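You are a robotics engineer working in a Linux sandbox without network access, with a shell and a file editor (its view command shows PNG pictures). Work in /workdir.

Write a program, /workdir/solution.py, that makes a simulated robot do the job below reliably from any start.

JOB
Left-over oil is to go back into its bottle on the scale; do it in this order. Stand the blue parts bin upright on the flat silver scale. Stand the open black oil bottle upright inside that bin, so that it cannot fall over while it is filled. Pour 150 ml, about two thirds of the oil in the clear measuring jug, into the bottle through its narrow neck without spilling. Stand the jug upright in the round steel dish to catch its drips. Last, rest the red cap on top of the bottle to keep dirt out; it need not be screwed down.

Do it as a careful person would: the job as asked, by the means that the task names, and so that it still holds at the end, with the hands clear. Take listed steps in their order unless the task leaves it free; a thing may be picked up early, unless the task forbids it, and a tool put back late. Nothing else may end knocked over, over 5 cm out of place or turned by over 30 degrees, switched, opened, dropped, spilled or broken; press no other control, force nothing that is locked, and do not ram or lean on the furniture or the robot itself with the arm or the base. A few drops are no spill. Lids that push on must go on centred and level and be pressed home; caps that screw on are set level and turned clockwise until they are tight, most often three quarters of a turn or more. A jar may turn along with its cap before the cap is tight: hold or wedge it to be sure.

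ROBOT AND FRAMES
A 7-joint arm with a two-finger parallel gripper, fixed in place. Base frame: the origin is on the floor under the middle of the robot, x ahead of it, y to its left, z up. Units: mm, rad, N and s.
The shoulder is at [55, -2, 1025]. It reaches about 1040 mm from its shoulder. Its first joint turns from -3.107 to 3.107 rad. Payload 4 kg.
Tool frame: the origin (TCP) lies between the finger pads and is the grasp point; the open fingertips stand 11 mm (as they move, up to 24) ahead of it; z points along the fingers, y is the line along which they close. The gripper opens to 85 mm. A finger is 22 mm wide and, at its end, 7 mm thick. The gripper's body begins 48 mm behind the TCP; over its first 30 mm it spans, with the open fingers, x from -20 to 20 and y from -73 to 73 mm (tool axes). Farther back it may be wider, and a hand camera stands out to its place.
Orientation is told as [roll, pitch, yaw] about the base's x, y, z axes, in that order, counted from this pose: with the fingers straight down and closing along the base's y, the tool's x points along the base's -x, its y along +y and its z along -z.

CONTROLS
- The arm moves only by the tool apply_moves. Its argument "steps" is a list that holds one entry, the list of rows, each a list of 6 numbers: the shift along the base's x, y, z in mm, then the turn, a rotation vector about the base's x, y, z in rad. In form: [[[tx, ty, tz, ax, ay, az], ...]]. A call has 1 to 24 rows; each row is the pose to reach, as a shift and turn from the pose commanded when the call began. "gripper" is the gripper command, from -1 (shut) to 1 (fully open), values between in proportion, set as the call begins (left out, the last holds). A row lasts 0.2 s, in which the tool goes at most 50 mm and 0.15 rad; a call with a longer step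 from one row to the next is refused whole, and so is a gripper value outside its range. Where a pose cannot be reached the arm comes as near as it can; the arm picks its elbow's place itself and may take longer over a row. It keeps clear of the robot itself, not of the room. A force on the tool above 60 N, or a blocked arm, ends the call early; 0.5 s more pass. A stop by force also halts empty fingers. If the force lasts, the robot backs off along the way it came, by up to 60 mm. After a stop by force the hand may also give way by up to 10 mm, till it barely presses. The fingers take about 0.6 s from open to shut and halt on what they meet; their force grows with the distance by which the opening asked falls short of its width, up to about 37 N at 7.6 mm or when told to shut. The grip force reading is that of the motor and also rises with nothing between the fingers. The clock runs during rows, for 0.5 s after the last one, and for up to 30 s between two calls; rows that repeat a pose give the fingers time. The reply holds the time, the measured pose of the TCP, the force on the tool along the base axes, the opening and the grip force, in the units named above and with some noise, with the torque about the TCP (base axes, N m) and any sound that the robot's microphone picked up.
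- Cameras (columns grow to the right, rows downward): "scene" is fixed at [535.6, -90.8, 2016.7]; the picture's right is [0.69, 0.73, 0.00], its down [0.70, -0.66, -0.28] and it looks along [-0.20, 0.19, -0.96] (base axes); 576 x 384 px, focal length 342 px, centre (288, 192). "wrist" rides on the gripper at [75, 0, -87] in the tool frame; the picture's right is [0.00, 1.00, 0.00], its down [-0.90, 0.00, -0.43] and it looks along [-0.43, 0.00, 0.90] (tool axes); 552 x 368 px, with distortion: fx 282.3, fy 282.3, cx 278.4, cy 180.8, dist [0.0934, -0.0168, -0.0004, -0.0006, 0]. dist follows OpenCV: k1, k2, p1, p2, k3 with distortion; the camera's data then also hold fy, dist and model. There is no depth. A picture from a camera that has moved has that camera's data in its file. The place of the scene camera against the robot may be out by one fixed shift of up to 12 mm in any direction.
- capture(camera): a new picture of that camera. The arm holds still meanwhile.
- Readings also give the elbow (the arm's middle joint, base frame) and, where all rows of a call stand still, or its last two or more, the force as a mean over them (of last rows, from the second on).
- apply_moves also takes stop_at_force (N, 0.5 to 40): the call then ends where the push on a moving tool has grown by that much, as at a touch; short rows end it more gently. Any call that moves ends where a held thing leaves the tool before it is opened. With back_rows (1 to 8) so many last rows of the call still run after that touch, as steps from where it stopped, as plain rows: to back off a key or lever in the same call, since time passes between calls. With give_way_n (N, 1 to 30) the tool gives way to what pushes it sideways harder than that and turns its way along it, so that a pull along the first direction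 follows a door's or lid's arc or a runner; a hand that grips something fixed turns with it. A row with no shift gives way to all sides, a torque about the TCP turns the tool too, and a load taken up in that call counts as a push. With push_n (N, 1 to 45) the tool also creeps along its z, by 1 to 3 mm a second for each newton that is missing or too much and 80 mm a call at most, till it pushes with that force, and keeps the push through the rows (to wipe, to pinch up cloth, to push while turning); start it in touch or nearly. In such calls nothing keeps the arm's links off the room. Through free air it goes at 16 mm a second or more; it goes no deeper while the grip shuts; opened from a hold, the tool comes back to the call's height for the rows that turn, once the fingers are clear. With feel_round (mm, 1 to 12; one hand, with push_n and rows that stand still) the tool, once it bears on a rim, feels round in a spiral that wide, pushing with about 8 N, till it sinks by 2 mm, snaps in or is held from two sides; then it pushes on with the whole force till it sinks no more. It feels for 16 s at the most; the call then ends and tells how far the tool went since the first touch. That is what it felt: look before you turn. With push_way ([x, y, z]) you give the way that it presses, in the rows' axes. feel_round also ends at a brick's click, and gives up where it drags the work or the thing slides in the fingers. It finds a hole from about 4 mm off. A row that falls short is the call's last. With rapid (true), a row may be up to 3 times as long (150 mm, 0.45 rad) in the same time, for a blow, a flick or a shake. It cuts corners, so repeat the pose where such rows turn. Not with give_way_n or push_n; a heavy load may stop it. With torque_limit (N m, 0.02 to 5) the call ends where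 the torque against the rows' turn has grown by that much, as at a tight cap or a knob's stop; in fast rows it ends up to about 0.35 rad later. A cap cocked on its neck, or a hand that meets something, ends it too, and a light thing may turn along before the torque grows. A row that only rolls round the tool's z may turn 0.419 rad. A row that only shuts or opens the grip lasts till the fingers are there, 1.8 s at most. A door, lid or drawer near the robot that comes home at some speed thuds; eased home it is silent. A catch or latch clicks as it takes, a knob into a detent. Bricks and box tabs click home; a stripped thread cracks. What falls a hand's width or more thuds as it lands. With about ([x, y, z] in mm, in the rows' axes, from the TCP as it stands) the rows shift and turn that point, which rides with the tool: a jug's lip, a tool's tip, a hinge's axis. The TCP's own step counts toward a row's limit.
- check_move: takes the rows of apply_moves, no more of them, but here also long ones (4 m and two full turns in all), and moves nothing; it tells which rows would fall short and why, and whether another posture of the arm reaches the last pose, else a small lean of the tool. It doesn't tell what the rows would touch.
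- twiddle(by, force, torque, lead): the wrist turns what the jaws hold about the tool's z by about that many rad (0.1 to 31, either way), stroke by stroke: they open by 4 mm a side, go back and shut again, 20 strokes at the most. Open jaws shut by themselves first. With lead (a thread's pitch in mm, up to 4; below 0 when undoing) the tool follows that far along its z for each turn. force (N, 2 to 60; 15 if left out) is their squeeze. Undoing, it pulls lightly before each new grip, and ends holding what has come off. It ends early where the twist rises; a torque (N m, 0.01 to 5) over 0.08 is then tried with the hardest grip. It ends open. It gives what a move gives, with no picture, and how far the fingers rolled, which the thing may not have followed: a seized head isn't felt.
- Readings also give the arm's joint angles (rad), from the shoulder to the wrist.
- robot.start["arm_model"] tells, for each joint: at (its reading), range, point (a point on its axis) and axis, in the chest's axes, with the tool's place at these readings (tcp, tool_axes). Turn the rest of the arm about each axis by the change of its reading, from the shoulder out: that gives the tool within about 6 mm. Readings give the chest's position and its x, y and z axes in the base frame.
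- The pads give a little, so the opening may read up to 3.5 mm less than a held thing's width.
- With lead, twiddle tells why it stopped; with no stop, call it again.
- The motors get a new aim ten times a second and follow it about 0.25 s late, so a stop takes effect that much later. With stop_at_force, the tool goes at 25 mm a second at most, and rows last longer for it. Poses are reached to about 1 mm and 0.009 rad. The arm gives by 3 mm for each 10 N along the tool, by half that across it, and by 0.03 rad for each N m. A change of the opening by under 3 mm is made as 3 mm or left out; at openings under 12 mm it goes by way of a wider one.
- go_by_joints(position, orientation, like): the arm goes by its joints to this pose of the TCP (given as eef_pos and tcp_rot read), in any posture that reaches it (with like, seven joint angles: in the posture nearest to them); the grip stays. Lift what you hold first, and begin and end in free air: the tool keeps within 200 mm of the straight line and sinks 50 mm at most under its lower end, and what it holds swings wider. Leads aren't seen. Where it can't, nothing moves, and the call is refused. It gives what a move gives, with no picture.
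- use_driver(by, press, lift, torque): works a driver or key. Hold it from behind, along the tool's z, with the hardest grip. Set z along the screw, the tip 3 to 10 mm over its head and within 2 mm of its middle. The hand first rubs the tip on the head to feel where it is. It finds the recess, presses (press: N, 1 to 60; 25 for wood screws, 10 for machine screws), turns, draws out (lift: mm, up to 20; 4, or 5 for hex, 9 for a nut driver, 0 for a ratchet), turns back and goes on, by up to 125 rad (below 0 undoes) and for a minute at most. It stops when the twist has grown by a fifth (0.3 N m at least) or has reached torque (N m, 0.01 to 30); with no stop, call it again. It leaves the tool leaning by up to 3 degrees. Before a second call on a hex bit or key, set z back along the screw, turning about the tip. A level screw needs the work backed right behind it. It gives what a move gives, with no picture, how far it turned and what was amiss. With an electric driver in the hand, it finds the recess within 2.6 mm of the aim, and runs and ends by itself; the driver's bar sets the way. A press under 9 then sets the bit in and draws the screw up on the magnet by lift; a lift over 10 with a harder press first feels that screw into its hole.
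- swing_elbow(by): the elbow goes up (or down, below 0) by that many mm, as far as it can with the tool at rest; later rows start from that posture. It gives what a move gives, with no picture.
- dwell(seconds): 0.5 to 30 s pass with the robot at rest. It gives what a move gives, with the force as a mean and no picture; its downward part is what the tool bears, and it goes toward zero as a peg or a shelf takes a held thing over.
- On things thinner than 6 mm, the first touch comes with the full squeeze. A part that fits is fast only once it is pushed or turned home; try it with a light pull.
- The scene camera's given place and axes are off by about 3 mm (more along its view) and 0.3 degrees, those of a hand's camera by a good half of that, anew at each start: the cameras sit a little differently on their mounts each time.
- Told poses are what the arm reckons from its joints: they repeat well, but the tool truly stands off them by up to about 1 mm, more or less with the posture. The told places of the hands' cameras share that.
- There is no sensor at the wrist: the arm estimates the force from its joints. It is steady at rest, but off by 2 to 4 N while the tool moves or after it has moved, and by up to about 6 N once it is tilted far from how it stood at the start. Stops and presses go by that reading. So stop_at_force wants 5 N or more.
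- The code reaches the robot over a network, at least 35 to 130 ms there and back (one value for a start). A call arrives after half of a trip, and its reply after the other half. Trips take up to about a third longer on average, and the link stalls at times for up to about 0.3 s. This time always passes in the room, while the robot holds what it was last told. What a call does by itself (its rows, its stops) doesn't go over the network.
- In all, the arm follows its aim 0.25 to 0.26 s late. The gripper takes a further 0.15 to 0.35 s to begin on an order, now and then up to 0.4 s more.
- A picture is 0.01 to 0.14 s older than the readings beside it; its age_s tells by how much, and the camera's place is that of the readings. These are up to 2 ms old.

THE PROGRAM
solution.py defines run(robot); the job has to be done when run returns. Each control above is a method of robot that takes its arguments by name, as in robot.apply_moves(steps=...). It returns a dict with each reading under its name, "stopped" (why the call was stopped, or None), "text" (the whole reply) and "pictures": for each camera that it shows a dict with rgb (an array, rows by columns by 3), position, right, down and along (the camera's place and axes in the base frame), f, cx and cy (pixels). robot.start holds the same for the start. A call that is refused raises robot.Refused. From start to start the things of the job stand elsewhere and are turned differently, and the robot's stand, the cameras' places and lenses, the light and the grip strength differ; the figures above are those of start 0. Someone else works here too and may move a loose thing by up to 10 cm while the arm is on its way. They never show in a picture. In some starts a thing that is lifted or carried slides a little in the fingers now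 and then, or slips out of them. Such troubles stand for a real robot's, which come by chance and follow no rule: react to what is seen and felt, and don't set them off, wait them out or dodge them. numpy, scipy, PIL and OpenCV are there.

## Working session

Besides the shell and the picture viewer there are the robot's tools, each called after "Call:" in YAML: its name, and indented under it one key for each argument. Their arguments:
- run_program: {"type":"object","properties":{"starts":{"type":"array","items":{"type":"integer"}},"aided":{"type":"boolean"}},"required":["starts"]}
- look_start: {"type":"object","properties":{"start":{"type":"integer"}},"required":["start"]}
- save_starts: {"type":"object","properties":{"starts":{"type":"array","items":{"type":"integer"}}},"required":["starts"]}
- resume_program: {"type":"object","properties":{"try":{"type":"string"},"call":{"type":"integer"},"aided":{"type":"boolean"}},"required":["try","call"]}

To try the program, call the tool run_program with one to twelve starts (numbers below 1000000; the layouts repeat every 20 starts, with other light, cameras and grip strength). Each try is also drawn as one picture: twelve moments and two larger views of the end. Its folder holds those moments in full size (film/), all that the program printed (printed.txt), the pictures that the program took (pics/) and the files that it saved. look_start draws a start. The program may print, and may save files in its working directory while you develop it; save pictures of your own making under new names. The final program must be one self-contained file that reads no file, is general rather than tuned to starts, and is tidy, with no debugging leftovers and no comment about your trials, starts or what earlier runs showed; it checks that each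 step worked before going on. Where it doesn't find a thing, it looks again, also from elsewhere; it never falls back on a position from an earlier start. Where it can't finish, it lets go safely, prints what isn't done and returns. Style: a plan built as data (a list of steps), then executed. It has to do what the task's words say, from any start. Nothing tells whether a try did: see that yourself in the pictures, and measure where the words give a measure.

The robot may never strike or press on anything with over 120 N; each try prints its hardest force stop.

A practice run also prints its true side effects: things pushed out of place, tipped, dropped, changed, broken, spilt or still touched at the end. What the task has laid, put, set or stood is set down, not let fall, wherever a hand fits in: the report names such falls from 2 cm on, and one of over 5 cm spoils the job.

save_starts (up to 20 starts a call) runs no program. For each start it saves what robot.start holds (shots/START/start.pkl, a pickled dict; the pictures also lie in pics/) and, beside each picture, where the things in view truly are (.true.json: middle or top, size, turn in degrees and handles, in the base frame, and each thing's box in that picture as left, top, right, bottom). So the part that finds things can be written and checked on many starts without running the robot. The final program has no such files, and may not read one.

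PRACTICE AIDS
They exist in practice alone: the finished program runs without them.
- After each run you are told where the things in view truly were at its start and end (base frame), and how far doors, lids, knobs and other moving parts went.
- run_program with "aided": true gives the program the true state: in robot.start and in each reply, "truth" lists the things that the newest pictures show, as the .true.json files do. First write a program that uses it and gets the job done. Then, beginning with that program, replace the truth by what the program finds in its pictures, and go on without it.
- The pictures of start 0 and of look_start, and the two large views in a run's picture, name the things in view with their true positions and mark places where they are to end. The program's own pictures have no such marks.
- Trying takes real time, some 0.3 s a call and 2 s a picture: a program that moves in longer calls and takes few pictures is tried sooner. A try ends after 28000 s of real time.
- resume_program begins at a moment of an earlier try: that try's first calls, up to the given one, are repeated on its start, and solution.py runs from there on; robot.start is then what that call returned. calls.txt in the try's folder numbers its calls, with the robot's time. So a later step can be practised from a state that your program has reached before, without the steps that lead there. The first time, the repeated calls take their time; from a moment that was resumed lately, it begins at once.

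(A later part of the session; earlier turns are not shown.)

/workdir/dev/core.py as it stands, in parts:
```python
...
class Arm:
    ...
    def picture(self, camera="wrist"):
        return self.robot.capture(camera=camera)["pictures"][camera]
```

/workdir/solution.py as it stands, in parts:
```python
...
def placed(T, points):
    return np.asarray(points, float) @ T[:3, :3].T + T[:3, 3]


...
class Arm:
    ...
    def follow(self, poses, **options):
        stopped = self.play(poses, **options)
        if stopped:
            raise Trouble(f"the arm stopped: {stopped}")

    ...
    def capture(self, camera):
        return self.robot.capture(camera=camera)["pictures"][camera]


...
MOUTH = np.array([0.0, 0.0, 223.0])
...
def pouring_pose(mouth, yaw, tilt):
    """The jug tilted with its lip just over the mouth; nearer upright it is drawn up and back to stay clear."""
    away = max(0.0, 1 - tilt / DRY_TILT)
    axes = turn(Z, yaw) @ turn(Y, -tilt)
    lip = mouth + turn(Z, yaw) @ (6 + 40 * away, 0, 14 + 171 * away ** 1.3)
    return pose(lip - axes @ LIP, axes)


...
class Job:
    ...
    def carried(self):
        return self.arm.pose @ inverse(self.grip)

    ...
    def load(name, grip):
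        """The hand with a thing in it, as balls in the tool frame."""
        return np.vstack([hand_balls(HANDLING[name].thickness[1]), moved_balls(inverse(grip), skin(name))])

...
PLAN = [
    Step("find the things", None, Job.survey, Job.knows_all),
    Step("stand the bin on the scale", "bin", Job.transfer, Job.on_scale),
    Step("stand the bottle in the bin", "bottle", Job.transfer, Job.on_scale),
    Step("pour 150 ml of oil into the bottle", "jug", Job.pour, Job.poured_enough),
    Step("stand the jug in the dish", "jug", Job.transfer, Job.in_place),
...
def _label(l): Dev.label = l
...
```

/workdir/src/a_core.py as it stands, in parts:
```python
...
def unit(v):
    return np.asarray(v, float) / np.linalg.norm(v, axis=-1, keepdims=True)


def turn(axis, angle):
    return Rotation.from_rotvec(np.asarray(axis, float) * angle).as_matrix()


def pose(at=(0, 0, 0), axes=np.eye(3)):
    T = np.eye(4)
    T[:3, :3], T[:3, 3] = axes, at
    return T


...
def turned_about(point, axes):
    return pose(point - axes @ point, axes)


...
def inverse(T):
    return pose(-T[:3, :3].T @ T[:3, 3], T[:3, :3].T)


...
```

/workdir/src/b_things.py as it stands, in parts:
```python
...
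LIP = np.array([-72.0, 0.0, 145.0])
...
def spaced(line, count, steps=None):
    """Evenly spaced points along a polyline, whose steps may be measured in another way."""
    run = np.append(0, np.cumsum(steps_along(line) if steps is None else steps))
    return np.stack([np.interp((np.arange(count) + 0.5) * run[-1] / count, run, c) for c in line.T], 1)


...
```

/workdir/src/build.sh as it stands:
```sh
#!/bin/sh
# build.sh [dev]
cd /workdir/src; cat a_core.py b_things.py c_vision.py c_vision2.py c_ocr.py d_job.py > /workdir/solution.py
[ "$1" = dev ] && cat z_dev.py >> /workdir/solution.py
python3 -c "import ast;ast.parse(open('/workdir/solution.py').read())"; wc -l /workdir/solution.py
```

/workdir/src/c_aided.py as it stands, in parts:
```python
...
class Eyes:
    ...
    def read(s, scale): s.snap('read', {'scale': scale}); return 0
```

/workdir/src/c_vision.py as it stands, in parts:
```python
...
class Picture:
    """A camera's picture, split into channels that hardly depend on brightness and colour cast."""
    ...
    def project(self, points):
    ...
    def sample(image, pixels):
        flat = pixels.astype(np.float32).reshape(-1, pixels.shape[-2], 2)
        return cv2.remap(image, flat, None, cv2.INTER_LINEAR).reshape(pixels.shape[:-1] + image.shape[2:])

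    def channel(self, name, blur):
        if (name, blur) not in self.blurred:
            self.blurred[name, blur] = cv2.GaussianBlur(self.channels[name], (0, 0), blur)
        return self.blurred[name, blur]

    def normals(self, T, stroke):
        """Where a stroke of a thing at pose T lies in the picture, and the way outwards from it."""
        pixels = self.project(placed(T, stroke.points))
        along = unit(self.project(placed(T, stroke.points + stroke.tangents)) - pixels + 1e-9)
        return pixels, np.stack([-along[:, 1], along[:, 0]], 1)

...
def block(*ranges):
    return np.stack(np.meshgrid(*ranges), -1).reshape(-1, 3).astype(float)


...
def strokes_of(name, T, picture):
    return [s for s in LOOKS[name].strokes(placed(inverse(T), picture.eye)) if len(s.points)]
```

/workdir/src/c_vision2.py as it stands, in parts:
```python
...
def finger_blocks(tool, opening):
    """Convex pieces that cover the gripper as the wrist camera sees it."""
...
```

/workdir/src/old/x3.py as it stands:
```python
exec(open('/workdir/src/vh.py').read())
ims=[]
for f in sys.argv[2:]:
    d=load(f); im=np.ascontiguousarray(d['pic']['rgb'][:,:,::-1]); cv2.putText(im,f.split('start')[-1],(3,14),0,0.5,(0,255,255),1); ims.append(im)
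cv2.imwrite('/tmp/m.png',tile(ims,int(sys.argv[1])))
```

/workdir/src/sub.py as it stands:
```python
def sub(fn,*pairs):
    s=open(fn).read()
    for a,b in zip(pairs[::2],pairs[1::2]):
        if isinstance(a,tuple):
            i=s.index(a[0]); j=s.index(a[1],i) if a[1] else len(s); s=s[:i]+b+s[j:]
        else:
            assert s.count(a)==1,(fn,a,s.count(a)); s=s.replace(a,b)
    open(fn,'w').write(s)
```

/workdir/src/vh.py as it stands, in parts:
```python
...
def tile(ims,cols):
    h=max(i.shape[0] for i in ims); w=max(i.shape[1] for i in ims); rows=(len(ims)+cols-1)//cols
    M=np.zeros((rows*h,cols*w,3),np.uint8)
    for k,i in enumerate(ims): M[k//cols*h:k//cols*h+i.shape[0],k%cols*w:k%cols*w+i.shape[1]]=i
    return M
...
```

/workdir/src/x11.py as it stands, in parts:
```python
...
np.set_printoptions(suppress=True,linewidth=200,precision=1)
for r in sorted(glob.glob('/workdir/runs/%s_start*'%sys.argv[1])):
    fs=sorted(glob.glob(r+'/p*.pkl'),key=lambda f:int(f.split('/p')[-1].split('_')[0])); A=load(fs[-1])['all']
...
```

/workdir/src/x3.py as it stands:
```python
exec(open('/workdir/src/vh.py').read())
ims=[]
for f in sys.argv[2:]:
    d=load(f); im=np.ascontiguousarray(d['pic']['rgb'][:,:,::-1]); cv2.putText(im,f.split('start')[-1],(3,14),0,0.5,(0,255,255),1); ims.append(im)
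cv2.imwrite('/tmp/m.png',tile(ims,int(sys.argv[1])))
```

```bash
cd /workdir/src; cp -r . /tmp/src_v1; ls ../runs/032_start73211/*cap*.pkl | tail -12 | xargs -n1 basename | tr '\n' ' '; python3 x3.py 2 $(ls ../runs/032_start73211/*find_cap.pkl | tail -2); python3 - <<'E'
import pickle,glob
d=pickle.load(open(sorted(glob.glob('/workdir/runs/032_start73211/*find_cap.pkl'))[-1],'rb'))
print([t for t in d['truth'] if t['name']=='lid'])
E
./build.sh dev; cat >> ../solution.py <<'E'
def tilt_jug(s, yaw, tilt, rate):
    mouth, now = placed(s.things["bottle"], MOUTH), math.acos(min(1, s.carried()[2, 2]))
    if rate < 0.1: rate = 0.04
    tilts = np.linspace(now, tilt, math.ceil(abs(tilt - now) / rate / 0.2) + 2)[1:]
    _label('held')
    if now < 0.1: s.arm.capture('wrist')
    for part in np.array_split(tilts, math.ceil(len(tilts) / (5 if rate < .1 else 8 if tilt else 24))):
        s.arm.follow([pouring_pose(mouth, yaw, t) @ s.grip for t in part]); s.arm.capture('wrist')
Job.tilt_jug = tilt_jug
PLAN[4:] = []
E
```

```text
p47_near_cap.pkl p52_find_cap.pkl p53_find_cap.pkl p54_find_cap.pkl p58_find_cap.pkl p59_find_cap.pkl p63_find_cap.pkl p64_find_cap.pkl p68_find_cap.pkl p69_find_cap.pkl p73_find_cap.pkl p74_find_cap.pkl [{'name': 'lid', 'centre': [554.0, 210.0, 871.0], 'size': [40.0, 40.0, 22.0], 'yaw': -87.0, 'tilt': 180, 'foot_top_z': [860.0, 882.0]}]
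1531 /workdir/solution.py
```

View /tmp/m.png

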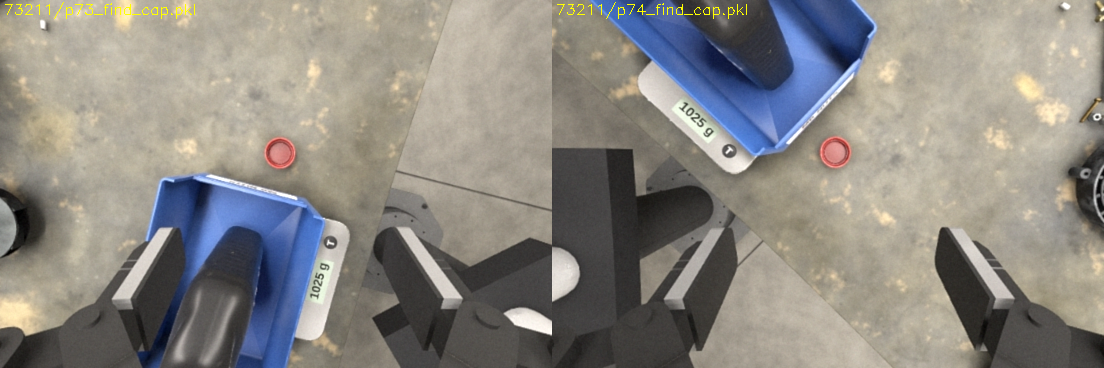

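Call:
run_program:
  starts: [73211,205,109,117,206,143]
  aided: true

```text
start 73211: the program ran to its end; ended at 460 s after 227 calls; force stops 0; side effects: none; picture: runs/033_start73211/film.png
truly, at the start (base frame, mm): parts bin middle [283.0, 453.0, 922.0], turned -45.0 degrees; kitchen scale pan top [451.0, 324.0, 878.0], turned -45.0 degrees; motor oil bottle middle [537.0, 141.0, 971.0], turned -45.0 degrees; tub top [283.0, 453.0, 864.0], turned -45.0 degrees; measuring jug middle [703.0, 46.0, 932.0], turned -45.0 degrees; dish top [827.0, -106.0, 874.0], turned -45.0 degrees; lid middle [658.0, 233.0, 871.0], turned -45.0 degrees; kitchen scale tare button middle [416.0, 211.0, 879.0], slid to -0.0 (shut 0.0, open 2.0); kitchen scale middle [438.0, 311.0, 869.0], turned -45.0 degrees
truly, at the end (base frame, mm): parts bin middle [453.0, 339.0, 940.0], turned -135.0 degrees; motor oil bottle middle [453.0, 340.0, 993.0], turned -48.0 degrees; measuring jug middle [699.0, 47.0, 932.0], turned -45.0 degrees; dish top [827.0, -106.0, 874.0], turned -45.0 degrees; lid middle [658.0, 233.0, 871.0], turned -45.0 degrees; steel parts dish middle [827.0, -106.0, 881.0], turned -45.0 degrees; pump seal plate middle [935.0, 165.0, 894.0], turned -60.0 degrees
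truly, parts that move: kitchen scale tare button slides from 0 (shut) to 2 (open) mm: -0 at the start, -0 to -0 on the way, -0 at the end; shaft seal box lid turns from 0 (shut) to 150 (open) degrees: -0 at the start, -0 to -0 on the way, -0 at the end; bearing box lid turns from 0 (shut) to 150 (open) degrees: -0 at the start, -0 to -0 on the way, -0 at the end; repair kit box lid turns from 0 (shut) to 150 (open) degrees: -0 at the start, -0 to -0 on the way, -0 at the end; front puller jaw turns from -6 (shut) to 28 (open) degrees: -0.3 at the start, -0.3 to -0.3 on the way, -0.3 at the end; puller spindle slides from -60 (shut) to 2 (open) mm: 0 at the start, 0 to 0 on the way, 0 at the end
Poured 149 ml by the scale.
All steps are done.

start 205: the program ran to its end; ended at 455 s after 213 calls; force stops 0; side effects: spilled 6 ml or g; something was spilt; picture: runs/033_start205/film.png
truly, at the start (base frame, mm): parts bin middle [177.0, 559.0, 922.0], turned -45.0 degrees; kitchen scale pan top [345.0, 430.0, 878.0], turned -45.0 degrees; motor oil bottle middle [431.0, 247.0, 971.0], turned -45.0 degrees; tub top [177.0, 559.0, 864.0], turned -45.0 degrees; measuring jug middle [597.0, 152.0, 932.0], turned -45.0 degrees; dish top [721.0, 0.0, 874.0], turned -45.0 degrees; lid middle [552.0, 339.0, 871.0], turned -45.0 degrees; kitchen scale tare button middle [310.0, 317.0, 879.0], slid to -0.0 (shut 0.0, open 2.0); steel parts dish middle [721.0, 0.0, 881.0], turned -45.0 degrees
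truly, at the end (base frame, mm): parts bin middle [346.0, 444.0, 940.0], turned -135.0 degrees; motor oil bottle middle [346.0, 445.0, 993.0], turned -46.0 degrees; measuring jug middle [594.0, 155.0, 932.0], turned -45.0 degrees; dish top [721.0, 0.0, 874.0], turned -45.0 degrees; lid middle [552.0, 339.0, 871.0], turned -45.0 degrees; steel parts dish middle [721.0, 0.0, 881.0], turned -45.0 degrees; pump seal plate middle [829.0, 271.0, 894.0], turned -60.0 degrees
truly, parts that move: kitchen scale tare button slides from 0 (shut) to 2 (open) mm: -0 at the start, -0 to -0 on the way, -0 at the end; upper puller jaw turns from -6 (shut) to 28 (open) degrees: 21 at the start, 21 to 21 on the way, 21 at the end; front puller jaw turns from -6 (shut) to 28 (open) degrees: -0.3 at the start, -0.3 to -0.3 on the way, -0.3 at the end; puller spindle slides from -60 (shut) to 2 (open) mm: 0 at the start, 0 to 0 on the way, 0 at the end; puller screw turns from -14400 (shut) to 480 (open) degrees: -0 at the start, -0 to -0 on the way, -0 at the end; shaft seal box lid turns from 0 (shut) to 150 (open) degrees: -0 at the start, -0 to -0 on the way, -0 at the end; bearing box lid turns from 0 (shut) to 150 (open) degrees: -0 at the start, -0 to -0 on the way, -0 at the end; repair kit box lid turns from 0 (shut) to 150 (open) degrees: -0 at the start, -0 to -0 on the way, -0 at the end
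Poured 144 ml by the scale.
All steps are done.

start 109: the program ran to its end; ended at 462 s after 216 calls; force stops 0; side effects: none; picture: runs/033_start109/film.png
truly, at the start (base frame, mm): parts bin middle [106.0, 417.0, 922.0], turned -45.0 degrees; kitchen scale pan top [274.0, 288.0, 878.0], turned -45.0 degrees; motor oil bottle middle [361.0, 106.0, 971.0], turned -45.0 degrees; tub top [106.0, 417.0, 864.0], turned -45.0 degrees; measuring jug middle [527.0, 11.0, 932.0], turned -45.0 degrees; dish top [651.0, -141.0, 874.0], turned -45.0 degrees; lid middle [481.0, 198.0, 871.0], turned -45.0 degrees; kitchen scale tare button middle [240.0, 176.0, 879.0], slid to -0.0 (shut 0.0, open 2.0); steel parts dish middle [651.0, -141.0, 881.0], turned -45.0 degrees; kitchen scale middle [262.0, 276.0, 869.0], turned -45.0 degrees
truly, at the end (base frame, mm): parts bin middle [276.0, 305.0, 940.0], turned -135.0 degrees; motor oil bottle middle [279.0, 305.0, 993.0], turned -45.0 degrees; measuring jug middle [522.0, 12.0, 932.0], turned -45.0 degrees; dish top [651.0, -141.0, 874.0], turned -45.0 degrees; lid middle [481.0, 198.0, 871.0], turned -45.0 degrees; steel parts dish middle [651.0, -141.0, 881.0], turned -45.0 degrees; pump seal plate middle [758.0, 129.0, 894.0], turned -60.0 degrees
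truly, parts that move: kitchen scale tare button slides from 0 (shut) to 2 (open) mm: -0 at the start, -0 to -0 on the way, -0 at the end; shaft seal box lid turns from 0 (shut) to 150 (open) degrees: -0 at the start, -0 to -0 on the way, -0 at the end; bearing box lid turns from 0 (shut) to 150 (open) degrees: -0 at the start, -0 to -0 on the way, -0 at the end; repair kit box lid turns from 0 (shut) to 150 (open) degrees: -0 at the start, -0 to -0 on the way, -0 at the end; upper puller jaw turns from -6 (shut) to 28 (open) degrees: 21 at the start, 21 to 21 on the way, 21 at the end; front puller jaw turns from -6 (shut) to 28 (open) degrees: -0.3 at the start, -0.3 to -0.3 on the way, -0.3 at the end; puller spindle slides from -60 (shut) to 2 (open) mm: 0 at the start, 0 to 0 on the way, 0 at the end; puller screw turns from -14400 (shut) to 480 (open) degrees: -0 at the start, -0 to -0 on the way, -0 at the end
Poured 153 ml by the scale.
All steps are done.

start 117: the program ran to its end; ended at 629 s after 286 calls; force stops 0; side effects: none; picture: runs/033_start117/film.png
truly, at the start (base frame, mm): parts bin middle [570.0, 170.0, 922.0], turned -90.0 degrees; kitchen scale pan top [598.0, -40.0, 878.0], turned -90.0 degrees; motor oil bottle middle [530.0, -230.0, 971.0], turned -90.0 degrees; tub top [570.0, 170.0, 864.0], turned -90.0 degrees; measuring jug middle [580.0, -415.0, 932.0], turned -90.0 degrees; dish top [560.0, -610.0, 874.0], turned -90.0 degrees; lid middle [680.0, -250.0, 871.0], turned -90.0 degrees; kitchen scale middle [580.0, -40.0, 869.0], turned -90.0 degrees; kitchen scale tare button middle [494.0, -95.0, 879.0], slid to -0.0 (shut 0.0, open 2.0); long nut driver middle [675.0, 326.0, 871.0], turned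 -90.0 degrees
truly, at the end (base frame, mm): parts bin middle [611.0, -31.0, 940.0], turned 180.0 degrees; motor oil bottle middle [612.0, -30.0, 993.0], turned -91.0 degrees; measuring jug middle [575.0, -406.0, 932.0], turned -89.0 degrees; dish top [560.0, -610.0, 874.0], turned -90.0 degrees; lid middle [680.0, -250.0, 871.0], turned -90.0 degrees; steel parts dish middle [560.0, -610.0, 881.0], turned -90.0 degrees; pump seal plate middle [828.0, -495.0, 894.0], turned -105.0 degrees
truly, parts that move: kitchen scale tare button slides from 0 (shut) to 2 (open) mm: -0 at the start, -0 to -0 on the way, -0 at the end; repair kit box lid turns from 0 (shut) to 150 (open) degrees: -0 at the start, -0 to -0 on the way, -0 at the end; bearing box lid turns from 0 (shut) to 150 (open) degrees: -0 at the start, -0 to -0 on the way, -0 at the end; upper puller jaw turns from -6 (shut) to 28 (open) degrees: 21 at the start, 21 to 21 on the way, 21 at the end; front puller jaw turns from -6 (shut) to 28 (open) degrees: -0.3 at the start, -0.3 to -0.3 on the way, -0.3 at the end; puller spindle slides from -60 (shut) to 2 (open) mm: 0 at the start, 0 to 0 on the way, 0 at the end; puller screw turns from -14400 (shut) to 480 (open) degrees: -0 at the start, -0 to -0 on the way, -0 at the end; shaft seal box lid turns from 0 (shut) to 150 (open) degrees: -0 at the start, -0 to -0 on the way, -0 at the end
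Poured 153 ml by the scale.
All steps are done.

start 206: the program ran to its end; ended at 440 s after 215 calls; force stops 0; side effects: none; picture: runs/033_start206/film.png
truly, at the start (base frame, mm): parts bin middle [212.0, 453.0, 922.0], turned -45.0 degrees; kitchen scale pan top [380.0, 324.0, 878.0], turned -45.0 degrees; motor oil bottle middle [467.0, 141.0, 971.0], turned -45.0 degrees; tub top [212.0, 453.0, 864.0], turned -45.0 degrees; measuring jug middle [633.0, 46.0, 932.0], turned -45.0 degrees; dish top [757.0, -106.0, 874.0], turned -45.0 degrees; lid middle [587.0, 233.0, 871.0], turned -45.0 degrees; kitchen scale tare button middle [346.0, 211.0, 879.0], slid to -0.0 (shut 0.0, open 2.0); kitchen scale middle [368.0, 311.0, 869.0], turned -45.0 degrees
truly, at the end (base frame, mm): parts bin middle [382.0, 339.0, 940.0], turned -135.0 degrees; motor oil bottle middle [384.0, 339.0, 993.0], turned -45.0 degrees; measuring jug middle [622.0, 47.0, 932.0], turned -48.0 degrees; dish top [757.0, -106.0, 874.0], turned -45.0 degrees; lid middle [587.0, 233.0, 871.0], turned -45.0 degrees; steel parts dish middle [757.0, -106.0, 881.0], turned -45.0 degrees; pump seal plate middle [864.0, 165.0, 894.0], turned -60.0 degrees
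truly, parts that move: kitchen scale tare button slides from 0 (shut) to 2 (open) mm: -0 at the start, -0 to -0 on the way, -0 at the end; shaft seal box lid turns from 0 (shut) to 150 (open) degrees: -0 at the start, -0 to -0 on the way, -0 at the end; bearing box lid turns from 0 (shut) to 150 (open) degrees: -0 at the start, -0 to -0 on the way, -0 at the end; repair kit box lid turns from 0 (shut) to 150 (open) degrees: -0 at the start, -0 to -0 on the way, -0 at the end; upper puller jaw turns from -6 (shut) to 28 (open) degrees: 21 at the start, 21 to 21 on the way, 21 at the end; front puller jaw turns from -6 (shut) to 28 (open) degrees: -0.3 at the start, -0.3 to -0.3 on the way, -0.3 at the end; puller spindle slides from -60 (shut) to 2 (open) mm: 0 at the start, 0 to 0 on the way, 0 at the end; puller screw turns from -14400 (shut) to 480 (open) degrees: -0 at the start, -0 to -0 on the way, -0 at the end
Poured 151 ml by the scale.
All steps are done.

start 143: the program ran to its end; ended at 572 s after 260 calls; force stops 0; side effects: none; picture: runs/033_start143/film.png
truly, at the start (base frame, mm): parts bin middle [106.0, 417.0, 922.0], turned -45.0 degrees; kitchen scale pan top [274.0, 288.0, 878.0], turned -45.0 degrees; motor oil bottle middle [361.0, 106.0, 971.0], turned -45.0 degrees; measuring jug middle [527.0, 11.0, 932.0], turned -45.0 degrees; dish top [651.0, -141.0, 874.0], turned -45.0 degrees; lid middle [481.0, 198.0, 871.0], turned -45.0 degrees; steel parts dish middle [651.0, -141.0, 881.0], turned -45.0 degrees; kitchen scale middle [262.0, 276.0, 869.0], turned -45.0 degrees
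truly, at the end (base frame, mm): parts bin middle [276.0, 305.0, 940.0], turned -135.0 degrees; motor oil bottle middle [272.0, 305.0, 993.0], turned -45.0 degrees; measuring jug middle [516.0, 13.0, 932.0], turned -40.0 degrees; dish top [651.0, -141.0, 874.0], turned -45.0 degrees; lid middle [481.0, 198.0, 871.0], turned -45.0 degrees; steel parts dish middle [651.0, -141.0, 881.0], turned -45.0 degrees; pump seal plate middle [758.0, 129.0, 894.0], turned -60.0 degrees
truly, parts that move: shaft seal box lid turns from 0 (shut) to 150 (open) degrees: -0 at the start, -0 to -0 on the way, -0 at the end; bearing box lid turns from 0 (shut) to 150 (open) degrees: -0 at the start, -0 to -0 on the way, -0 at the end; repair kit box lid turns from 0 (shut) to 150 (open) degrees: -0 at the start, -0 to -0 on the way, -0 at the end; kitchen scale tare button slides from 0 (shut) to 2 (open) mm: -0 at the start, -0 to -0 on the way, -0 at the end; upper puller jaw turns from -6 (shut) to 28 (open) degrees: 21 at the start, 21 to 21 on the way, 21 at the end; front puller jaw turns from -6 (shut) to 28 (open) degrees: -0.3 at the start, -0.3 to -0.3 on the way, -0.3 at the end; puller spindle slides from -60 (shut) to 2 (open) mm: 0 at the start, 0 to 0 on the way, 0 at the end; rear puller jaw turns from -6 (shut) to 28 (open) degrees: -0 at the start, -0 to -0 on the way, -0 at the end
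Poured 153 ml by the scale.
All steps are done.
```

```bash
cd /workdir/src; cat vh.py | head -30; cat > x18.py <<'E'
exec(open('/workdir/src/vh.py').read())
np.set_printoptions(suppress=True,linewidth=200,precision=0)
for r in sorted(glob.glob('/workdir/runs/%s'%sys.argv[1])):
    out=[]; last=None
    for f in sorted(glob.glob(r+'/p*_held.pkl'),key=lambda f:int(f.split('/p')[-1].split('_')[0])):
        d=load(f); t=[t for t in d['truth'] if t['name']=='measuring jug']
        C=d['pose']@inverse(d['grip']); tilt=math.degrees(math.acos(min(1,C[2,2])))
        if not t: out.append('?'); continue
        e=placed(inverse(C),t[0]['centre'])-[14,0,72.5]
        if last is None or np.abs(e-last).max()>1.6: out.append(f"{f.split('/p')[-1][:2]}@{tilt:.0f}/{t[0]['tilt']}{e.round().astype(int).tolist()}".replace(' ','')); last=e
    print(r.split('start')[-1],' '.join(out))
E
python3 x18.py '033*'; python3 x3.py 4 $(ls ../runs/033_start205/*_held.pkl | awk 'NR%3==1' | head -12)
```

```text
# vision harness
import sys, glob, pickle, json, time
exec(''.join(open('/workdir/src/'+f).read() for f in ('a_core.py','b_things.py','c_aided.py')))
exec(open('/workdir/src/c_vision.py').read())
try: exec(open('/workdir/src/c_vision2.py').read())
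except FileNotFoundError: pass
exec(open('/workdir/src/c_ocr.py').read())
log=lambda *a:None
def load(f): return pickle.load(open(f,'rb'))
def tile(ims,cols):
    h=max(i.shape[0] for i in ims); w=max(i.shape[1] for i in ims); rows=(len(ims)+cols-1)//cols
    M=np.zeros((rows*h,cols*w,3),np.uint8)
    for k,i in enumerate(ims): M[k//cols*h:k//cols*h+i.shape[0],k%cols*w:k%cols*w+i.shape[1]]=i
    return M
def overlay(P,name,T,size=460,label='',T2=None):
    S=strokes_of(name,T,P); px=np.vstack([P.normals(T,s)[0] for s in S]); px=np.clip(px,0,np.array(P.rgb.shape[1::-1]))
    c=(px.min(0)+px.max(0))/2; k=size/((px.max(0)-px.min(0)).max()*1.12+12)
    M=np.array([[k,0,size/2-k*c[0]],[0,k,size/2-k*c[1]]])
    im=np.clip(cv2.warpAffine((P.rgb*(0.6+0.4*P.open[...,None]))[:,:,::-1],M,(size,size),flags=cv2.INTER_CUBIC),0,255).astype(np.uint8).copy()
    for TT,col in((T,(0,255,0)),(T2,(255,0,255))):
      if TT is not None:
        for s in strokes_of(name,TT,P):
            p,n=P.normals(TT,s); p=p*k+M[:,2]
            for a,b in zip(p,n):
                if abs(a).max()<5000: cv2.circle(im,tuple(np.round(a*8).astype(int).tolist()),8,col,-1,cv2.LINE_AA,3)
    cv2.putText(im,label,(3,12),0,0.42,(0,255,255),1); return im
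level_distance=lambda A,B: np.linalg.norm(A[:2,3]-B[:2,3])
109 31@0/1[-1,-1,1] 43@1/2[-1,-2,-4] 45@0/2[-1,-3,1] 46@24/24[0,-3,-5]
117 31@0/1[-1,-6,-1] 56@0/0[-1,0,0] 58@45/45[-1,-2,-3]
143 31@0/1[-1,-4,1] 43@0/1[-1,-5,-1] 54@0/0[-1,0,-1]
205 31@0/1[-1,-2,-3] 45@0/1[0,-2,1] 46@24/24[0,-2,-3] 48@65/66[-1,-3,-8] 55@0/2[-1,-2,-16]
206 31@0/0[0,-3,-1] 45@0/3[0,-5,-6]
73211 31@0/0[-1,1,0] 47@0/2[-1,-3,-9]
```

View /tmp/m.png

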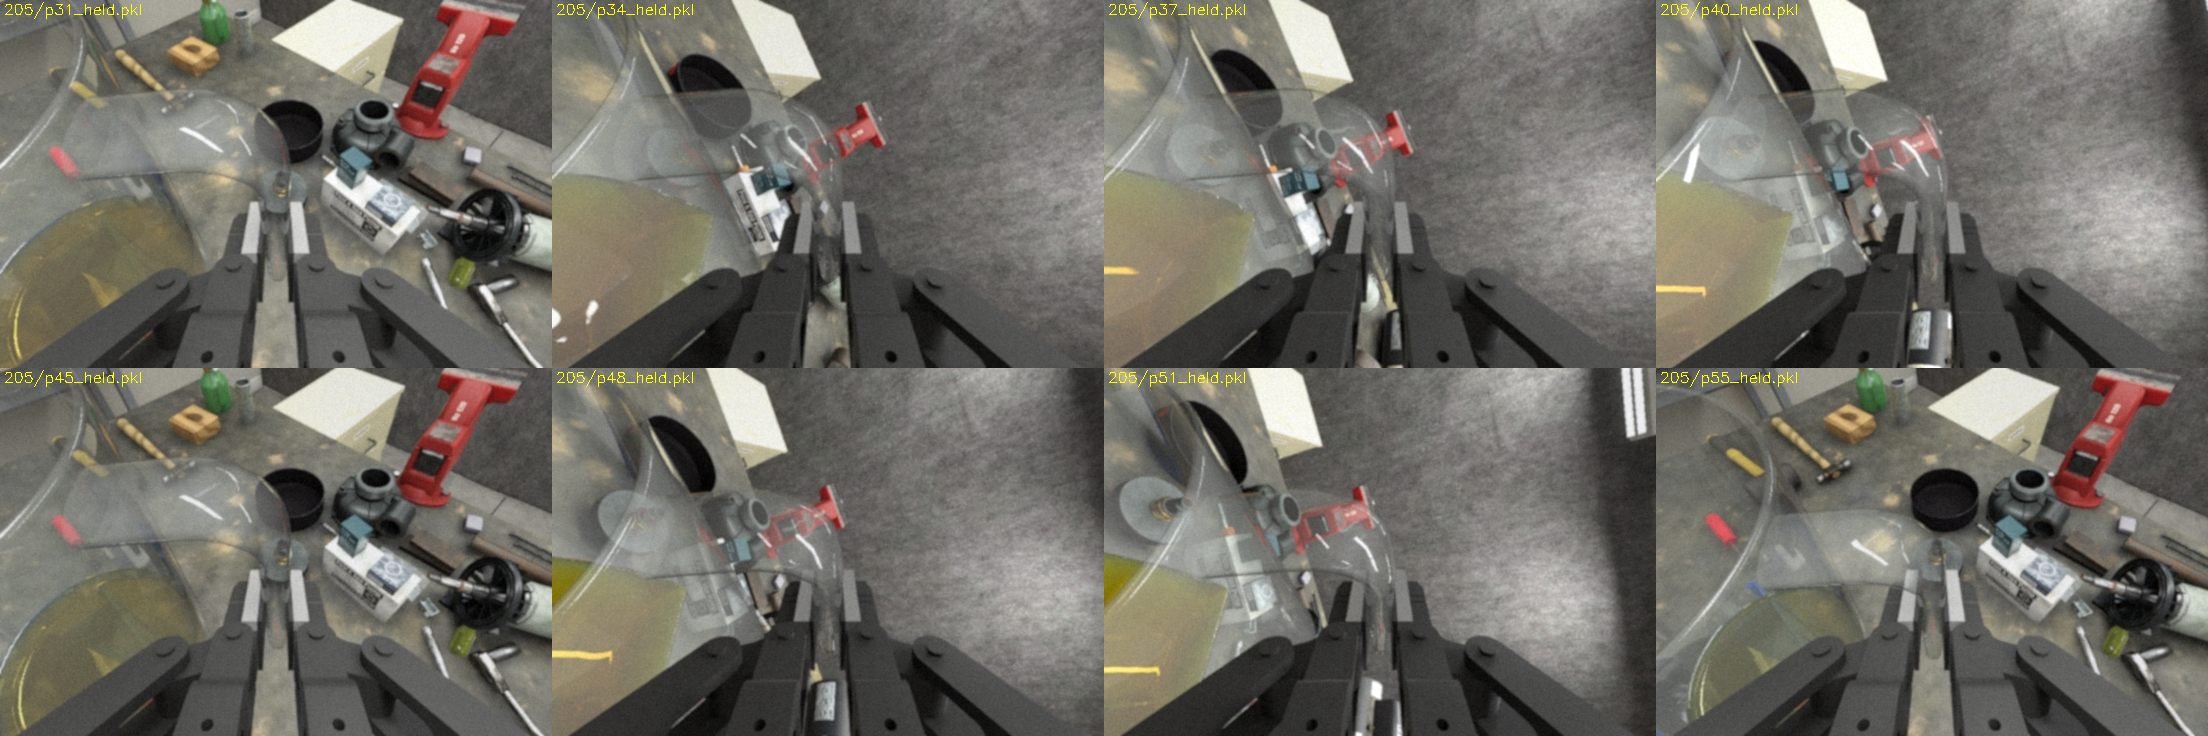

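```bash
cd /workdir/src; cat > x19.py <<'E'
exec(open('/workdir/src/vh.py').read())
def true_jug(ds):
    e=np.mean([placed(inverse(d['pose']@inverse(d['grip'])),[t for t in d['truth'] if t['name']=='measuring jug'][0]['centre'])-[14,0,72.5] for d in ds],0); return e
ims=[]
for r,a,b in(('143',54,80),('73211',31,43),('205',31,42),('206',45,60)):
    ds=[load(f) for f in sorted(glob.glob(f'/workdir/runs/033_start{r}/p*_held.pkl')) if a<=int(f.split('/p')[-1][:2])<=b]
    G=[]
    for d in ds:
        P=Picture(d['pic']); L=P.channel('light',.75); G.append(np.hypot(cv2.Sobel(L,cv2.CV_32F,1,0),cv2.Sobel(L,cv2.CV_32F,0,1)))
    g=np.percentile(G,35,axis=0); e=true_jug(ds); T=d['pose']@inverse(d['grip'])@pose(e); print(r,len(ds),e.round(1),d['grip'][:3,2].round(2),placed(inverse(T),P.eye).round())
    im=cv2.cvtColor(cv2.resize(np.clip(g*900,0,255).astype(np.uint8),None,fx=2,fy=2,interpolation=cv2.INTER_CUBIC),cv2.COLOR_GRAY2BGR)
    for s in strokes_of('jug',T,P)[:2]:
        for p in P.normals(T,s)[0]:
            if abs(p).max()<2000: cv2.circle(im,tuple(np.round((p+.25)*2).astype(int).tolist()),2,(0,255,0),-1)
    ims.append(im[:480,:640] if d['grip'][1,2]>0 else im[:480,-640:]) if placed(inverse(d['pose']),T[:3,3])[1]<0 and d['grip'][1,2]>0 or 1 else 0
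    ims[-1]=im[:480,:640] if placed(inverse(d['pose']),T[:3,3])[1]<0 else im[:480,-640:]
cv2.imwrite('/tmp/m.png',tile(ims,2))
E
python3 x19.py
```

```text
143 11 [-0.4  0.3 -0.1] [-0.02  0.87 -0.5 ] [ 98. -46. 179.]
73211 12 [-0.7  0.2 -0.3] [-0.02  0.87 -0.5 ] [ 99. -47. 180.]
205 11 [-0.7 -1.7 -3.2] [-0.02  0.87 -0.5 ] [ 98. -43. 183.]
206 10 [-0.8 -4.5 -5.5] [-0.02  0.87 -0.5 ] [ 99. -42. 194.]
```

View /tmp/m.png

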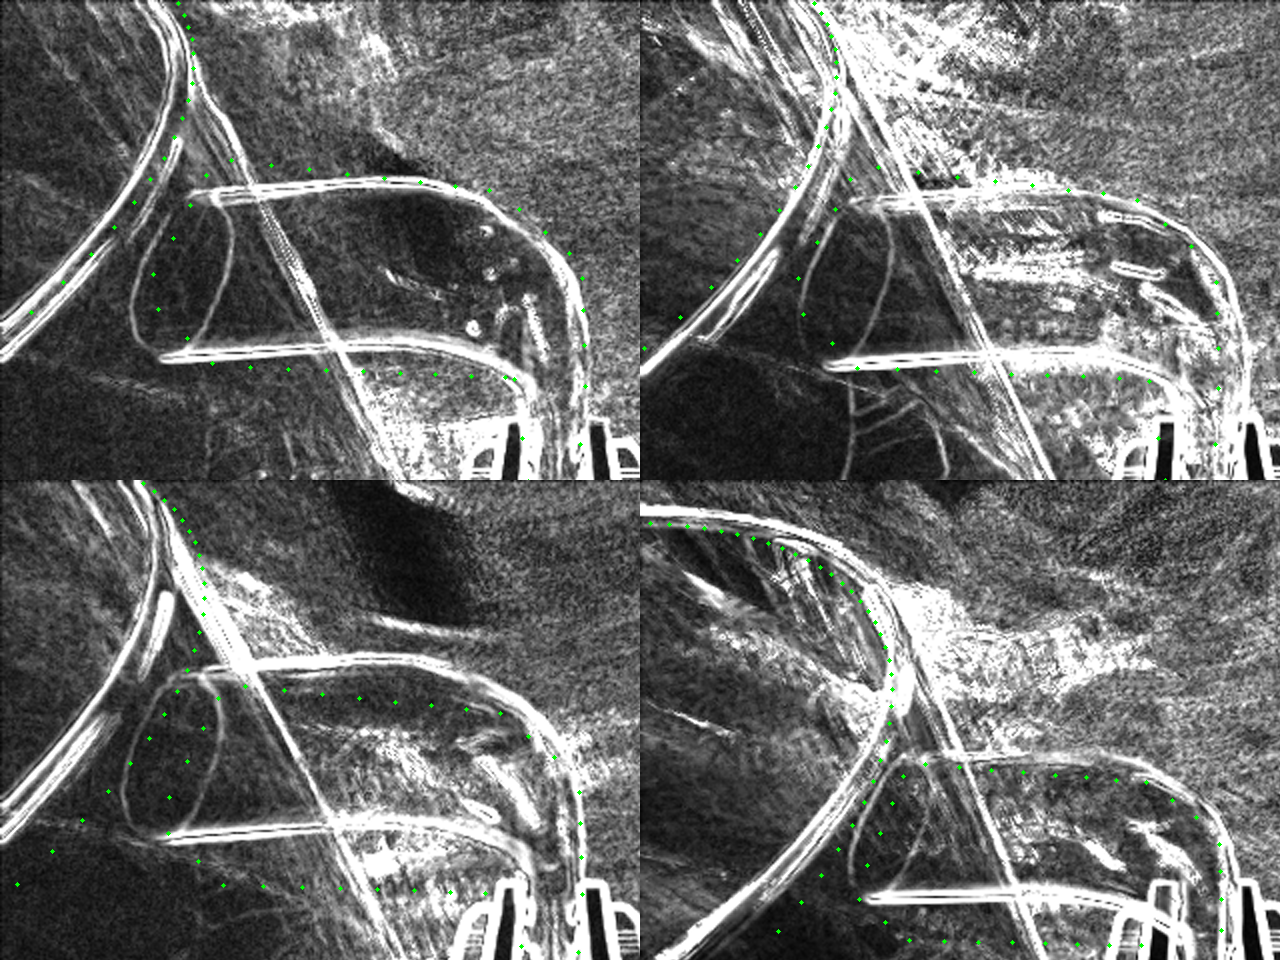

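```bash
cd /workdir/src; cat > c_hand.py <<'E'


# ---------------------------------------------------------------- watching the jug in the hand

# Oval sections of the handle's upper part: middle (x, z), half width, half thickness.
HANDLE_SECTIONS = np.array([(58, 133, 10, 5), (76, 132.5, 10, 5), (86, 130, 10, 5), (92, 125, 10, 4.5), (94.5, 116, 10, 4)])
RIM_RADIUS, RIM_HEIGHT = 58.5, 144.5


def held_contours(eye):
    """The near part of the jug's rim and the two outlines of its handle, as seen from `eye`."""
    x, z, wide, thick = spaced(HANDLE_SECTIONS, 30).T
    middles = np.stack([x, 0 * x, z], 1)
    across = np.cross(unit(np.gradient(middles, axis=0)), Y)
    sight = (eye - middles) @ Y / wide + 1j * ((eye - middles) * across).sum(1) / thick
    lines = []
    for side in (-1, 1):
        grazed = sight / abs(sight) * np.exp(1j * side * np.arccos(1 / abs(sight)))
        lines.append(middles + np.outer(wide * grazed.real, Y) + (thick * grazed.imag)[:, None] * across)
    angle = np.linspace(-1.2, 1.2, 30)
    return np.array([*lines, np.stack([RIM_RADIUS * np.cos(angle), RIM_RADIUS * np.sin(angle), 0 * angle + RIM_HEIGHT], 1)])


def streaks(picture, blur):
    """How plainly, and which way, the picture is streaked at each pixel: as vectors of the doubled angle."""
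    down, right = np.gradient(picture.channel("light", 0.9))
    parts = cv2.GaussianBlur(np.dstack([right ** 2 - down ** 2, 2 * right * down, right ** 2 + down ** 2]), (0, 0), blur)
    return parts[..., :2] / (parts[..., 2:] + FLOOR ** 2) * picture.open[..., None]

FLOOR = 0.008

def slides(ranges):
    """Ways in which the jug may slide between the pads: sideways, along its axis, and rolling about the handle's top."""
    aside, along, roll = block(*ranges).T
    moves = np.tile(np.eye(4), (len(roll), 1, 1))
    moves[:, :3, :3] = Rotation.from_rotvec(np.outer(roll, X)).as_matrix()
    moves[:, :3, 3] = np.outer(aside, Y) + np.outer(along + 135, Z) - moves[:, :3, 2] * 135
    return moves


def held_scores(picture, field, T, moves):
    contours = held_contours(placed(inverse(T), picture.eye))
    poses = T @ moves
    pixels = picture.project(np.einsum("pij,cnj->pcni", poses[:, :3, :3], contours) + poses[:, None, None, :3, 3])
    u, v = np.moveaxis(unit(np.gradient(pixels, axis=2)), -1, 0)
    shown = picture.sample(field, pixels)
    return (shown[..., 0] * (v * v - u * u) - shown[..., 1] * 2 * u * v).mean(2)
E
cat > x20.py <<'E'
exec(open('/workdir/src/vh.py').read()); exec(open('/workdir/src/c_hand.py').read())
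from scipy.optimize import minimize
np.set_printoptions(suppress=True,linewidth=200,precision=2)
G=[]
for r,a,b in(('143',54,80),('143',31,42),('73211',31,43),('73211',47,60),('205',31,42),('206',45,60),('206',31,42),('109',31,42),('117',31,42),('205',48,53)):
    ds=[load(f) for f in sorted(glob.glob(f'/workdir/runs/033_start{r}/p*_held.pkl')) if a<=int(f.split('/p')[-1][:2])<=b]
    Ps=[Picture(d['pic'],finger_blocks(d['pose'],d['width'])) for d in ds]; F=np.mean([streaks(P,1.5) for P in Ps],0); d=ds[-1]; T=d['pose']@inverse(d['grip'])
    e=np.mean([placed(inverse(d['pose']@inverse(d['grip'])),[t for t in d['truth'] if t['name']=='measuring jug'][0]['centre'])-[14,0,72.5] for d in ds],0)
    G.append([Ps[-1],F,T,e,T,r])
M=slides((np.arange(-6,6.1,.5),np.arange(-14,4.1,.5),np.arange(-.09,.091,.015)))
def six(T,x): return T@turned_about(np.array([80,0,135.]),turn(x[3:],1/60))@pose(x[:3])
I=np.eye(4)[None]
for it in range(4):
    for g in G:
        if it==0: s=held_scores(g[0],g[1],g[2],M).mean(1); g[4]=g[2]@M[s.argmax()]
        def f(x):
            T=six(g[4],x); c=placed(inverse(g[2]),placed(T,(14,0,72.5)))-(14,0,72.5)-g[3]
            return -held_scores(g[0],g[1],T,I).mean()+0.01*(c@c)
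        g[4]=six(g[4],minimize(f,np.zeros(6),method='Powell',options=dict(maxiter=4)).x)
    H0=HANDLE_SECTIONS.copy()
    def f(x):
        global HANDLE_SECTIONS,RIM_RADIUS,RIM_HEIGHT
        HANDLE_SECTIONS=H0.copy(); HANDLE_SECTIONS[:3,1]+=x[:3]; HANDLE_SECTIONS[3:,0]+=x[3:5]; HANDLE_SECTIONS[:,2]+=x[5]+x[6]*np.linspace(-1,1,5); HANDLE_SECTIONS[:,3]+=x[7]+x[8]*np.linspace(-1,1,5); RIM_RADIUS,RIM_HEIGHT=R0+x[9:11]
        return -np.mean([held_scores(g[0],g[1],g[4],I).mean() for g in G])+0.002*x@x
    R0=np.array([RIM_RADIUS,RIM_HEIGHT]); r=minimize(f,np.zeros(11),method='Powell',options=dict(maxiter=4)); f(r.x); print(r.fun)
print(HANDLE_SECTIONS,RIM_RADIUS,RIM_HEIGHT); ims=[]
for P,F,T0,e,T,r in G:
    D=inverse(T0)@T; print(r,held_scores(P,F,T,I)[0],'true',e,'fit',placed(D,(14,0,72.5))-(14,0,72.5),'lip',placed(D,LIP)-LIP,np.degrees(Rotation.from_matrix(D[:3,:3]).as_rotvec()))
    im=cv2.cvtColor(np.clip(np.linalg.norm(F,axis=2)*300,0,255).astype(np.uint8),cv2.COLOR_GRAY2BGR)
    for p in P.project(placed(T,held_contours(placed(inverse(T),P.eye)))).reshape(-1,2):
        if abs(p).max()<2000: cv2.circle(im,tuple(np.round(p).astype(int).tolist()),1,(0,0,255),-1)
    ims.append(im[:250,:330])
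cv2.imwrite('/tmp/m.png',tile(ims[:8],4))
E
OMP_NUM_THREADS=1 python3 x20.py
```

```text
Traceback (most recent call last):
  File "/workdir/src/x20.py", line 15, in <module>
    if it==0: s=held_scores(g[0],g[1],g[2],M).mean(1); g[4]=g[2]@M[s.argmax()]
                ~~~~~~~~~~~^^^^^^^^^^^^^^^^^^
  File "<string>", line 46, in held_scores
  File "<string>", line 44, in sample
cv2.error: OpenCV(4.12.0) /io/opencv/modules/imgproc/src/imgwarp.cpp:1713: error: (-215:Assertion failed) dst.cols < SHRT_MAX && dst.rows < SHRT_MAX && src.cols < SHRT_MAX && src.rows < SHRT_MAX in function 'remap'
```

View /tmp/m.png

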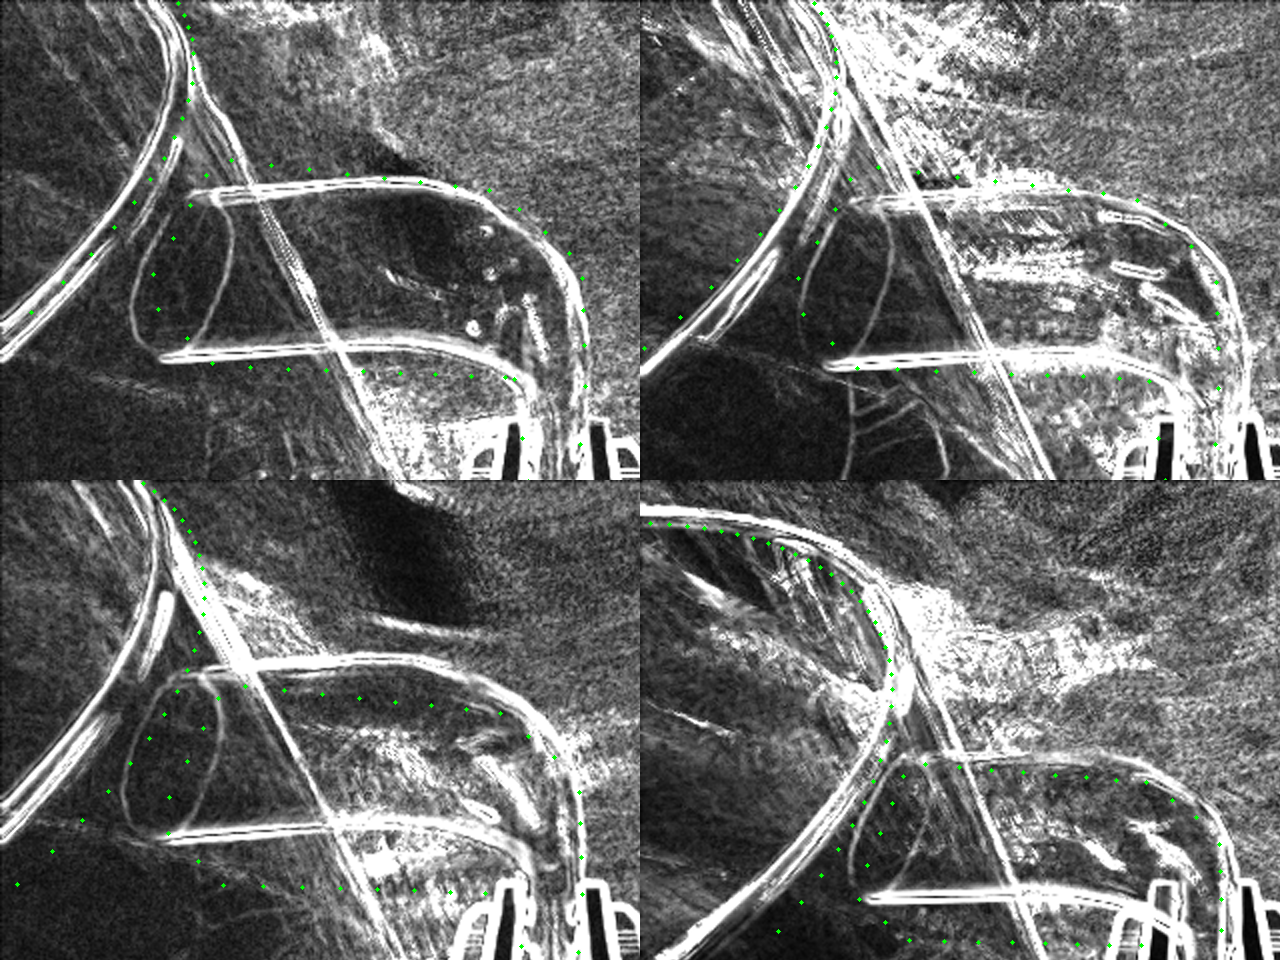

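```bash
cd /workdir/src; python3 - <<'E'
exec(open('sub.py').read())
sub('c_hand.py',('def held_contours','def streaks'),'''WALL = np.array([(0, 40, 50.5, 50.5), (0, 135, 58, 58)], float)

def tube_outlines(sections, eye):
    """The two outlines of a tube with oval sections, as seen from `eye`."""
    x, z, wide, thick = spaced(sections, 30).T
    middles = np.stack([x, 0 * x, z], 1)
    across = np.cross(unit(np.gradient(middles, axis=0)), Y)
    sight = (eye - middles) @ Y / wide + 1j * ((eye - middles) * across).sum(1) / thick
    grazed = [sight / abs(sight) * np.exp(1j * side * np.arccos(1 / abs(sight))) for side in (-1, 1)]
    return [middles + np.outer(wide * g.real, Y) + (thick * g.imag)[:, None] * across for g in grazed]


def held_contours(eye):
    """The outlines of the jug's handle, the near part of its rim and the outline of its wall, as seen from `eye`."""
    angle = np.linspace(-1.2, 1.2, 30)
    rim = np.stack([RIM_RADIUS * np.cos(angle), RIM_RADIUS * np.sin(angle), 0 * angle + RIM_HEIGHT], 1)
    wall = max(tube_outlines(WALL, eye), key=lambda line: line[0, 0])
    return np.array([*tube_outlines(HANDLE_SECTIONS, eye), rim, wall])


''','''    shown = picture.sample(field, pixels)
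''','''    shown = picture.sample(field, pixels.reshape(len(moves), -1, 2)).reshape(pixels.shape)
''')
sub('x20.py','H0=HANDLE_SECTIONS.copy()','H0=HANDLE_SECTIONS.copy(); W0=WALL.copy()','RIM_RADIUS,RIM_HEIGHT=R0+x[9:11]','RIM_RADIUS,RIM_HEIGHT=R0+x[9:11]; WALL[:,2:]=W0[:,2:]+x[11:,None]','np.zeros(11)','np.zeros(13)','print(HANDLE_SECTIONS,','print(HANDLE_SECTIONS,WALL,')
E
OMP_NUM_THREADS=1 python3 x20.py
```

```text
-0.45790756593506443
-0.48553801239530603
-0.49271239219122126
-0.49688139940606924
[[ 58.   132.26  11.17   5.73]
 [ 76.   133.15  10.8    5.93]
 [ 86.   131.36  10.43   6.13]
 [ 92.15 125.    10.05   5.83]
 [ 95.37 116.     9.68   5.53]] [[  0.    40.    51.22  51.22]
 [  0.   135.    58.45  58.45]] 58.43878615923469 144.61955731928492
143 [0.68 0.74 0.29 0.64] true [-0.43  0.33 -0.12] fit [-0.67 -0.08 -0.16] lip [-1.16 -2.85 -0.79] [ 1.09 -0.4   0.93]
143 [0.62 0.38 0.49 0.74] true [-1.12 -4.12  0.66] fit [-1.26 -4.26  0.78] lip [-2.01 -9.35 -0.31] [ 2.63 -0.64  1.18]
73211 [0.49 0.55 0.26 0.67] true [-0.71  0.24 -0.3 ] fit [ 0.48  0.65 -0.26] lip [ 0.46 -1.32 -0.31] [ 1.34 -0.02  0.18]
73211 [0.51 0.43 0.46 0.6 ] true [-0.95 -3.07 -8.05] fit [ 0.53 -2.3  -8.09] lip [ 0.85 -9.35 -8.05] [3.46 0.17 1.78]
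205 [0.12 0.02 0.17 0.66] true [-0.68 -1.74 -3.15] fit [-0.56 -1.76 -3.16] lip [-0.5  -6.86 -3.26] [ 1.69 -0.02  1.98]
206 [0.51 0.5  0.39 0.59] true [-0.78 -4.53 -5.48] fit [ 0.33 -3.37 -4.61] lip [-0.78  1.97 -6.14] [-3.   -0.92 -1.05]
206 [0.57 0.57 0.34 0.63] true [-0.5  -2.67 -0.28] fit [ 1.02 -2.23  0.45] lip [ 0.67 -2.82  0.04] [-1.05 -0.28  1.28]
109 [0.68 0.76 0.3  0.69] true [-0.45 -0.77  0.19] fit [-0.72 -0.99  0.96] lip [-2.62 -8.61 -1.78] [ 2.67 -1.69  2.83]
117 [0.46 0.53 0.4  0.58] true [-1.01 -6.08 -0.44] fit [-2.03 -6.15 -1.51] lip [-2.39 -7.95 -1.96] [ 1.19 -0.29  0.2 ]
205 [0.52 0.49 0.34 0.51] true [-0.84 -2.46 -7.41] fit [-0.62 -2.2  -6.61] lip [-2.92 -6.91 -9.59] [ 0.97 -1.93  2.3 ]
```

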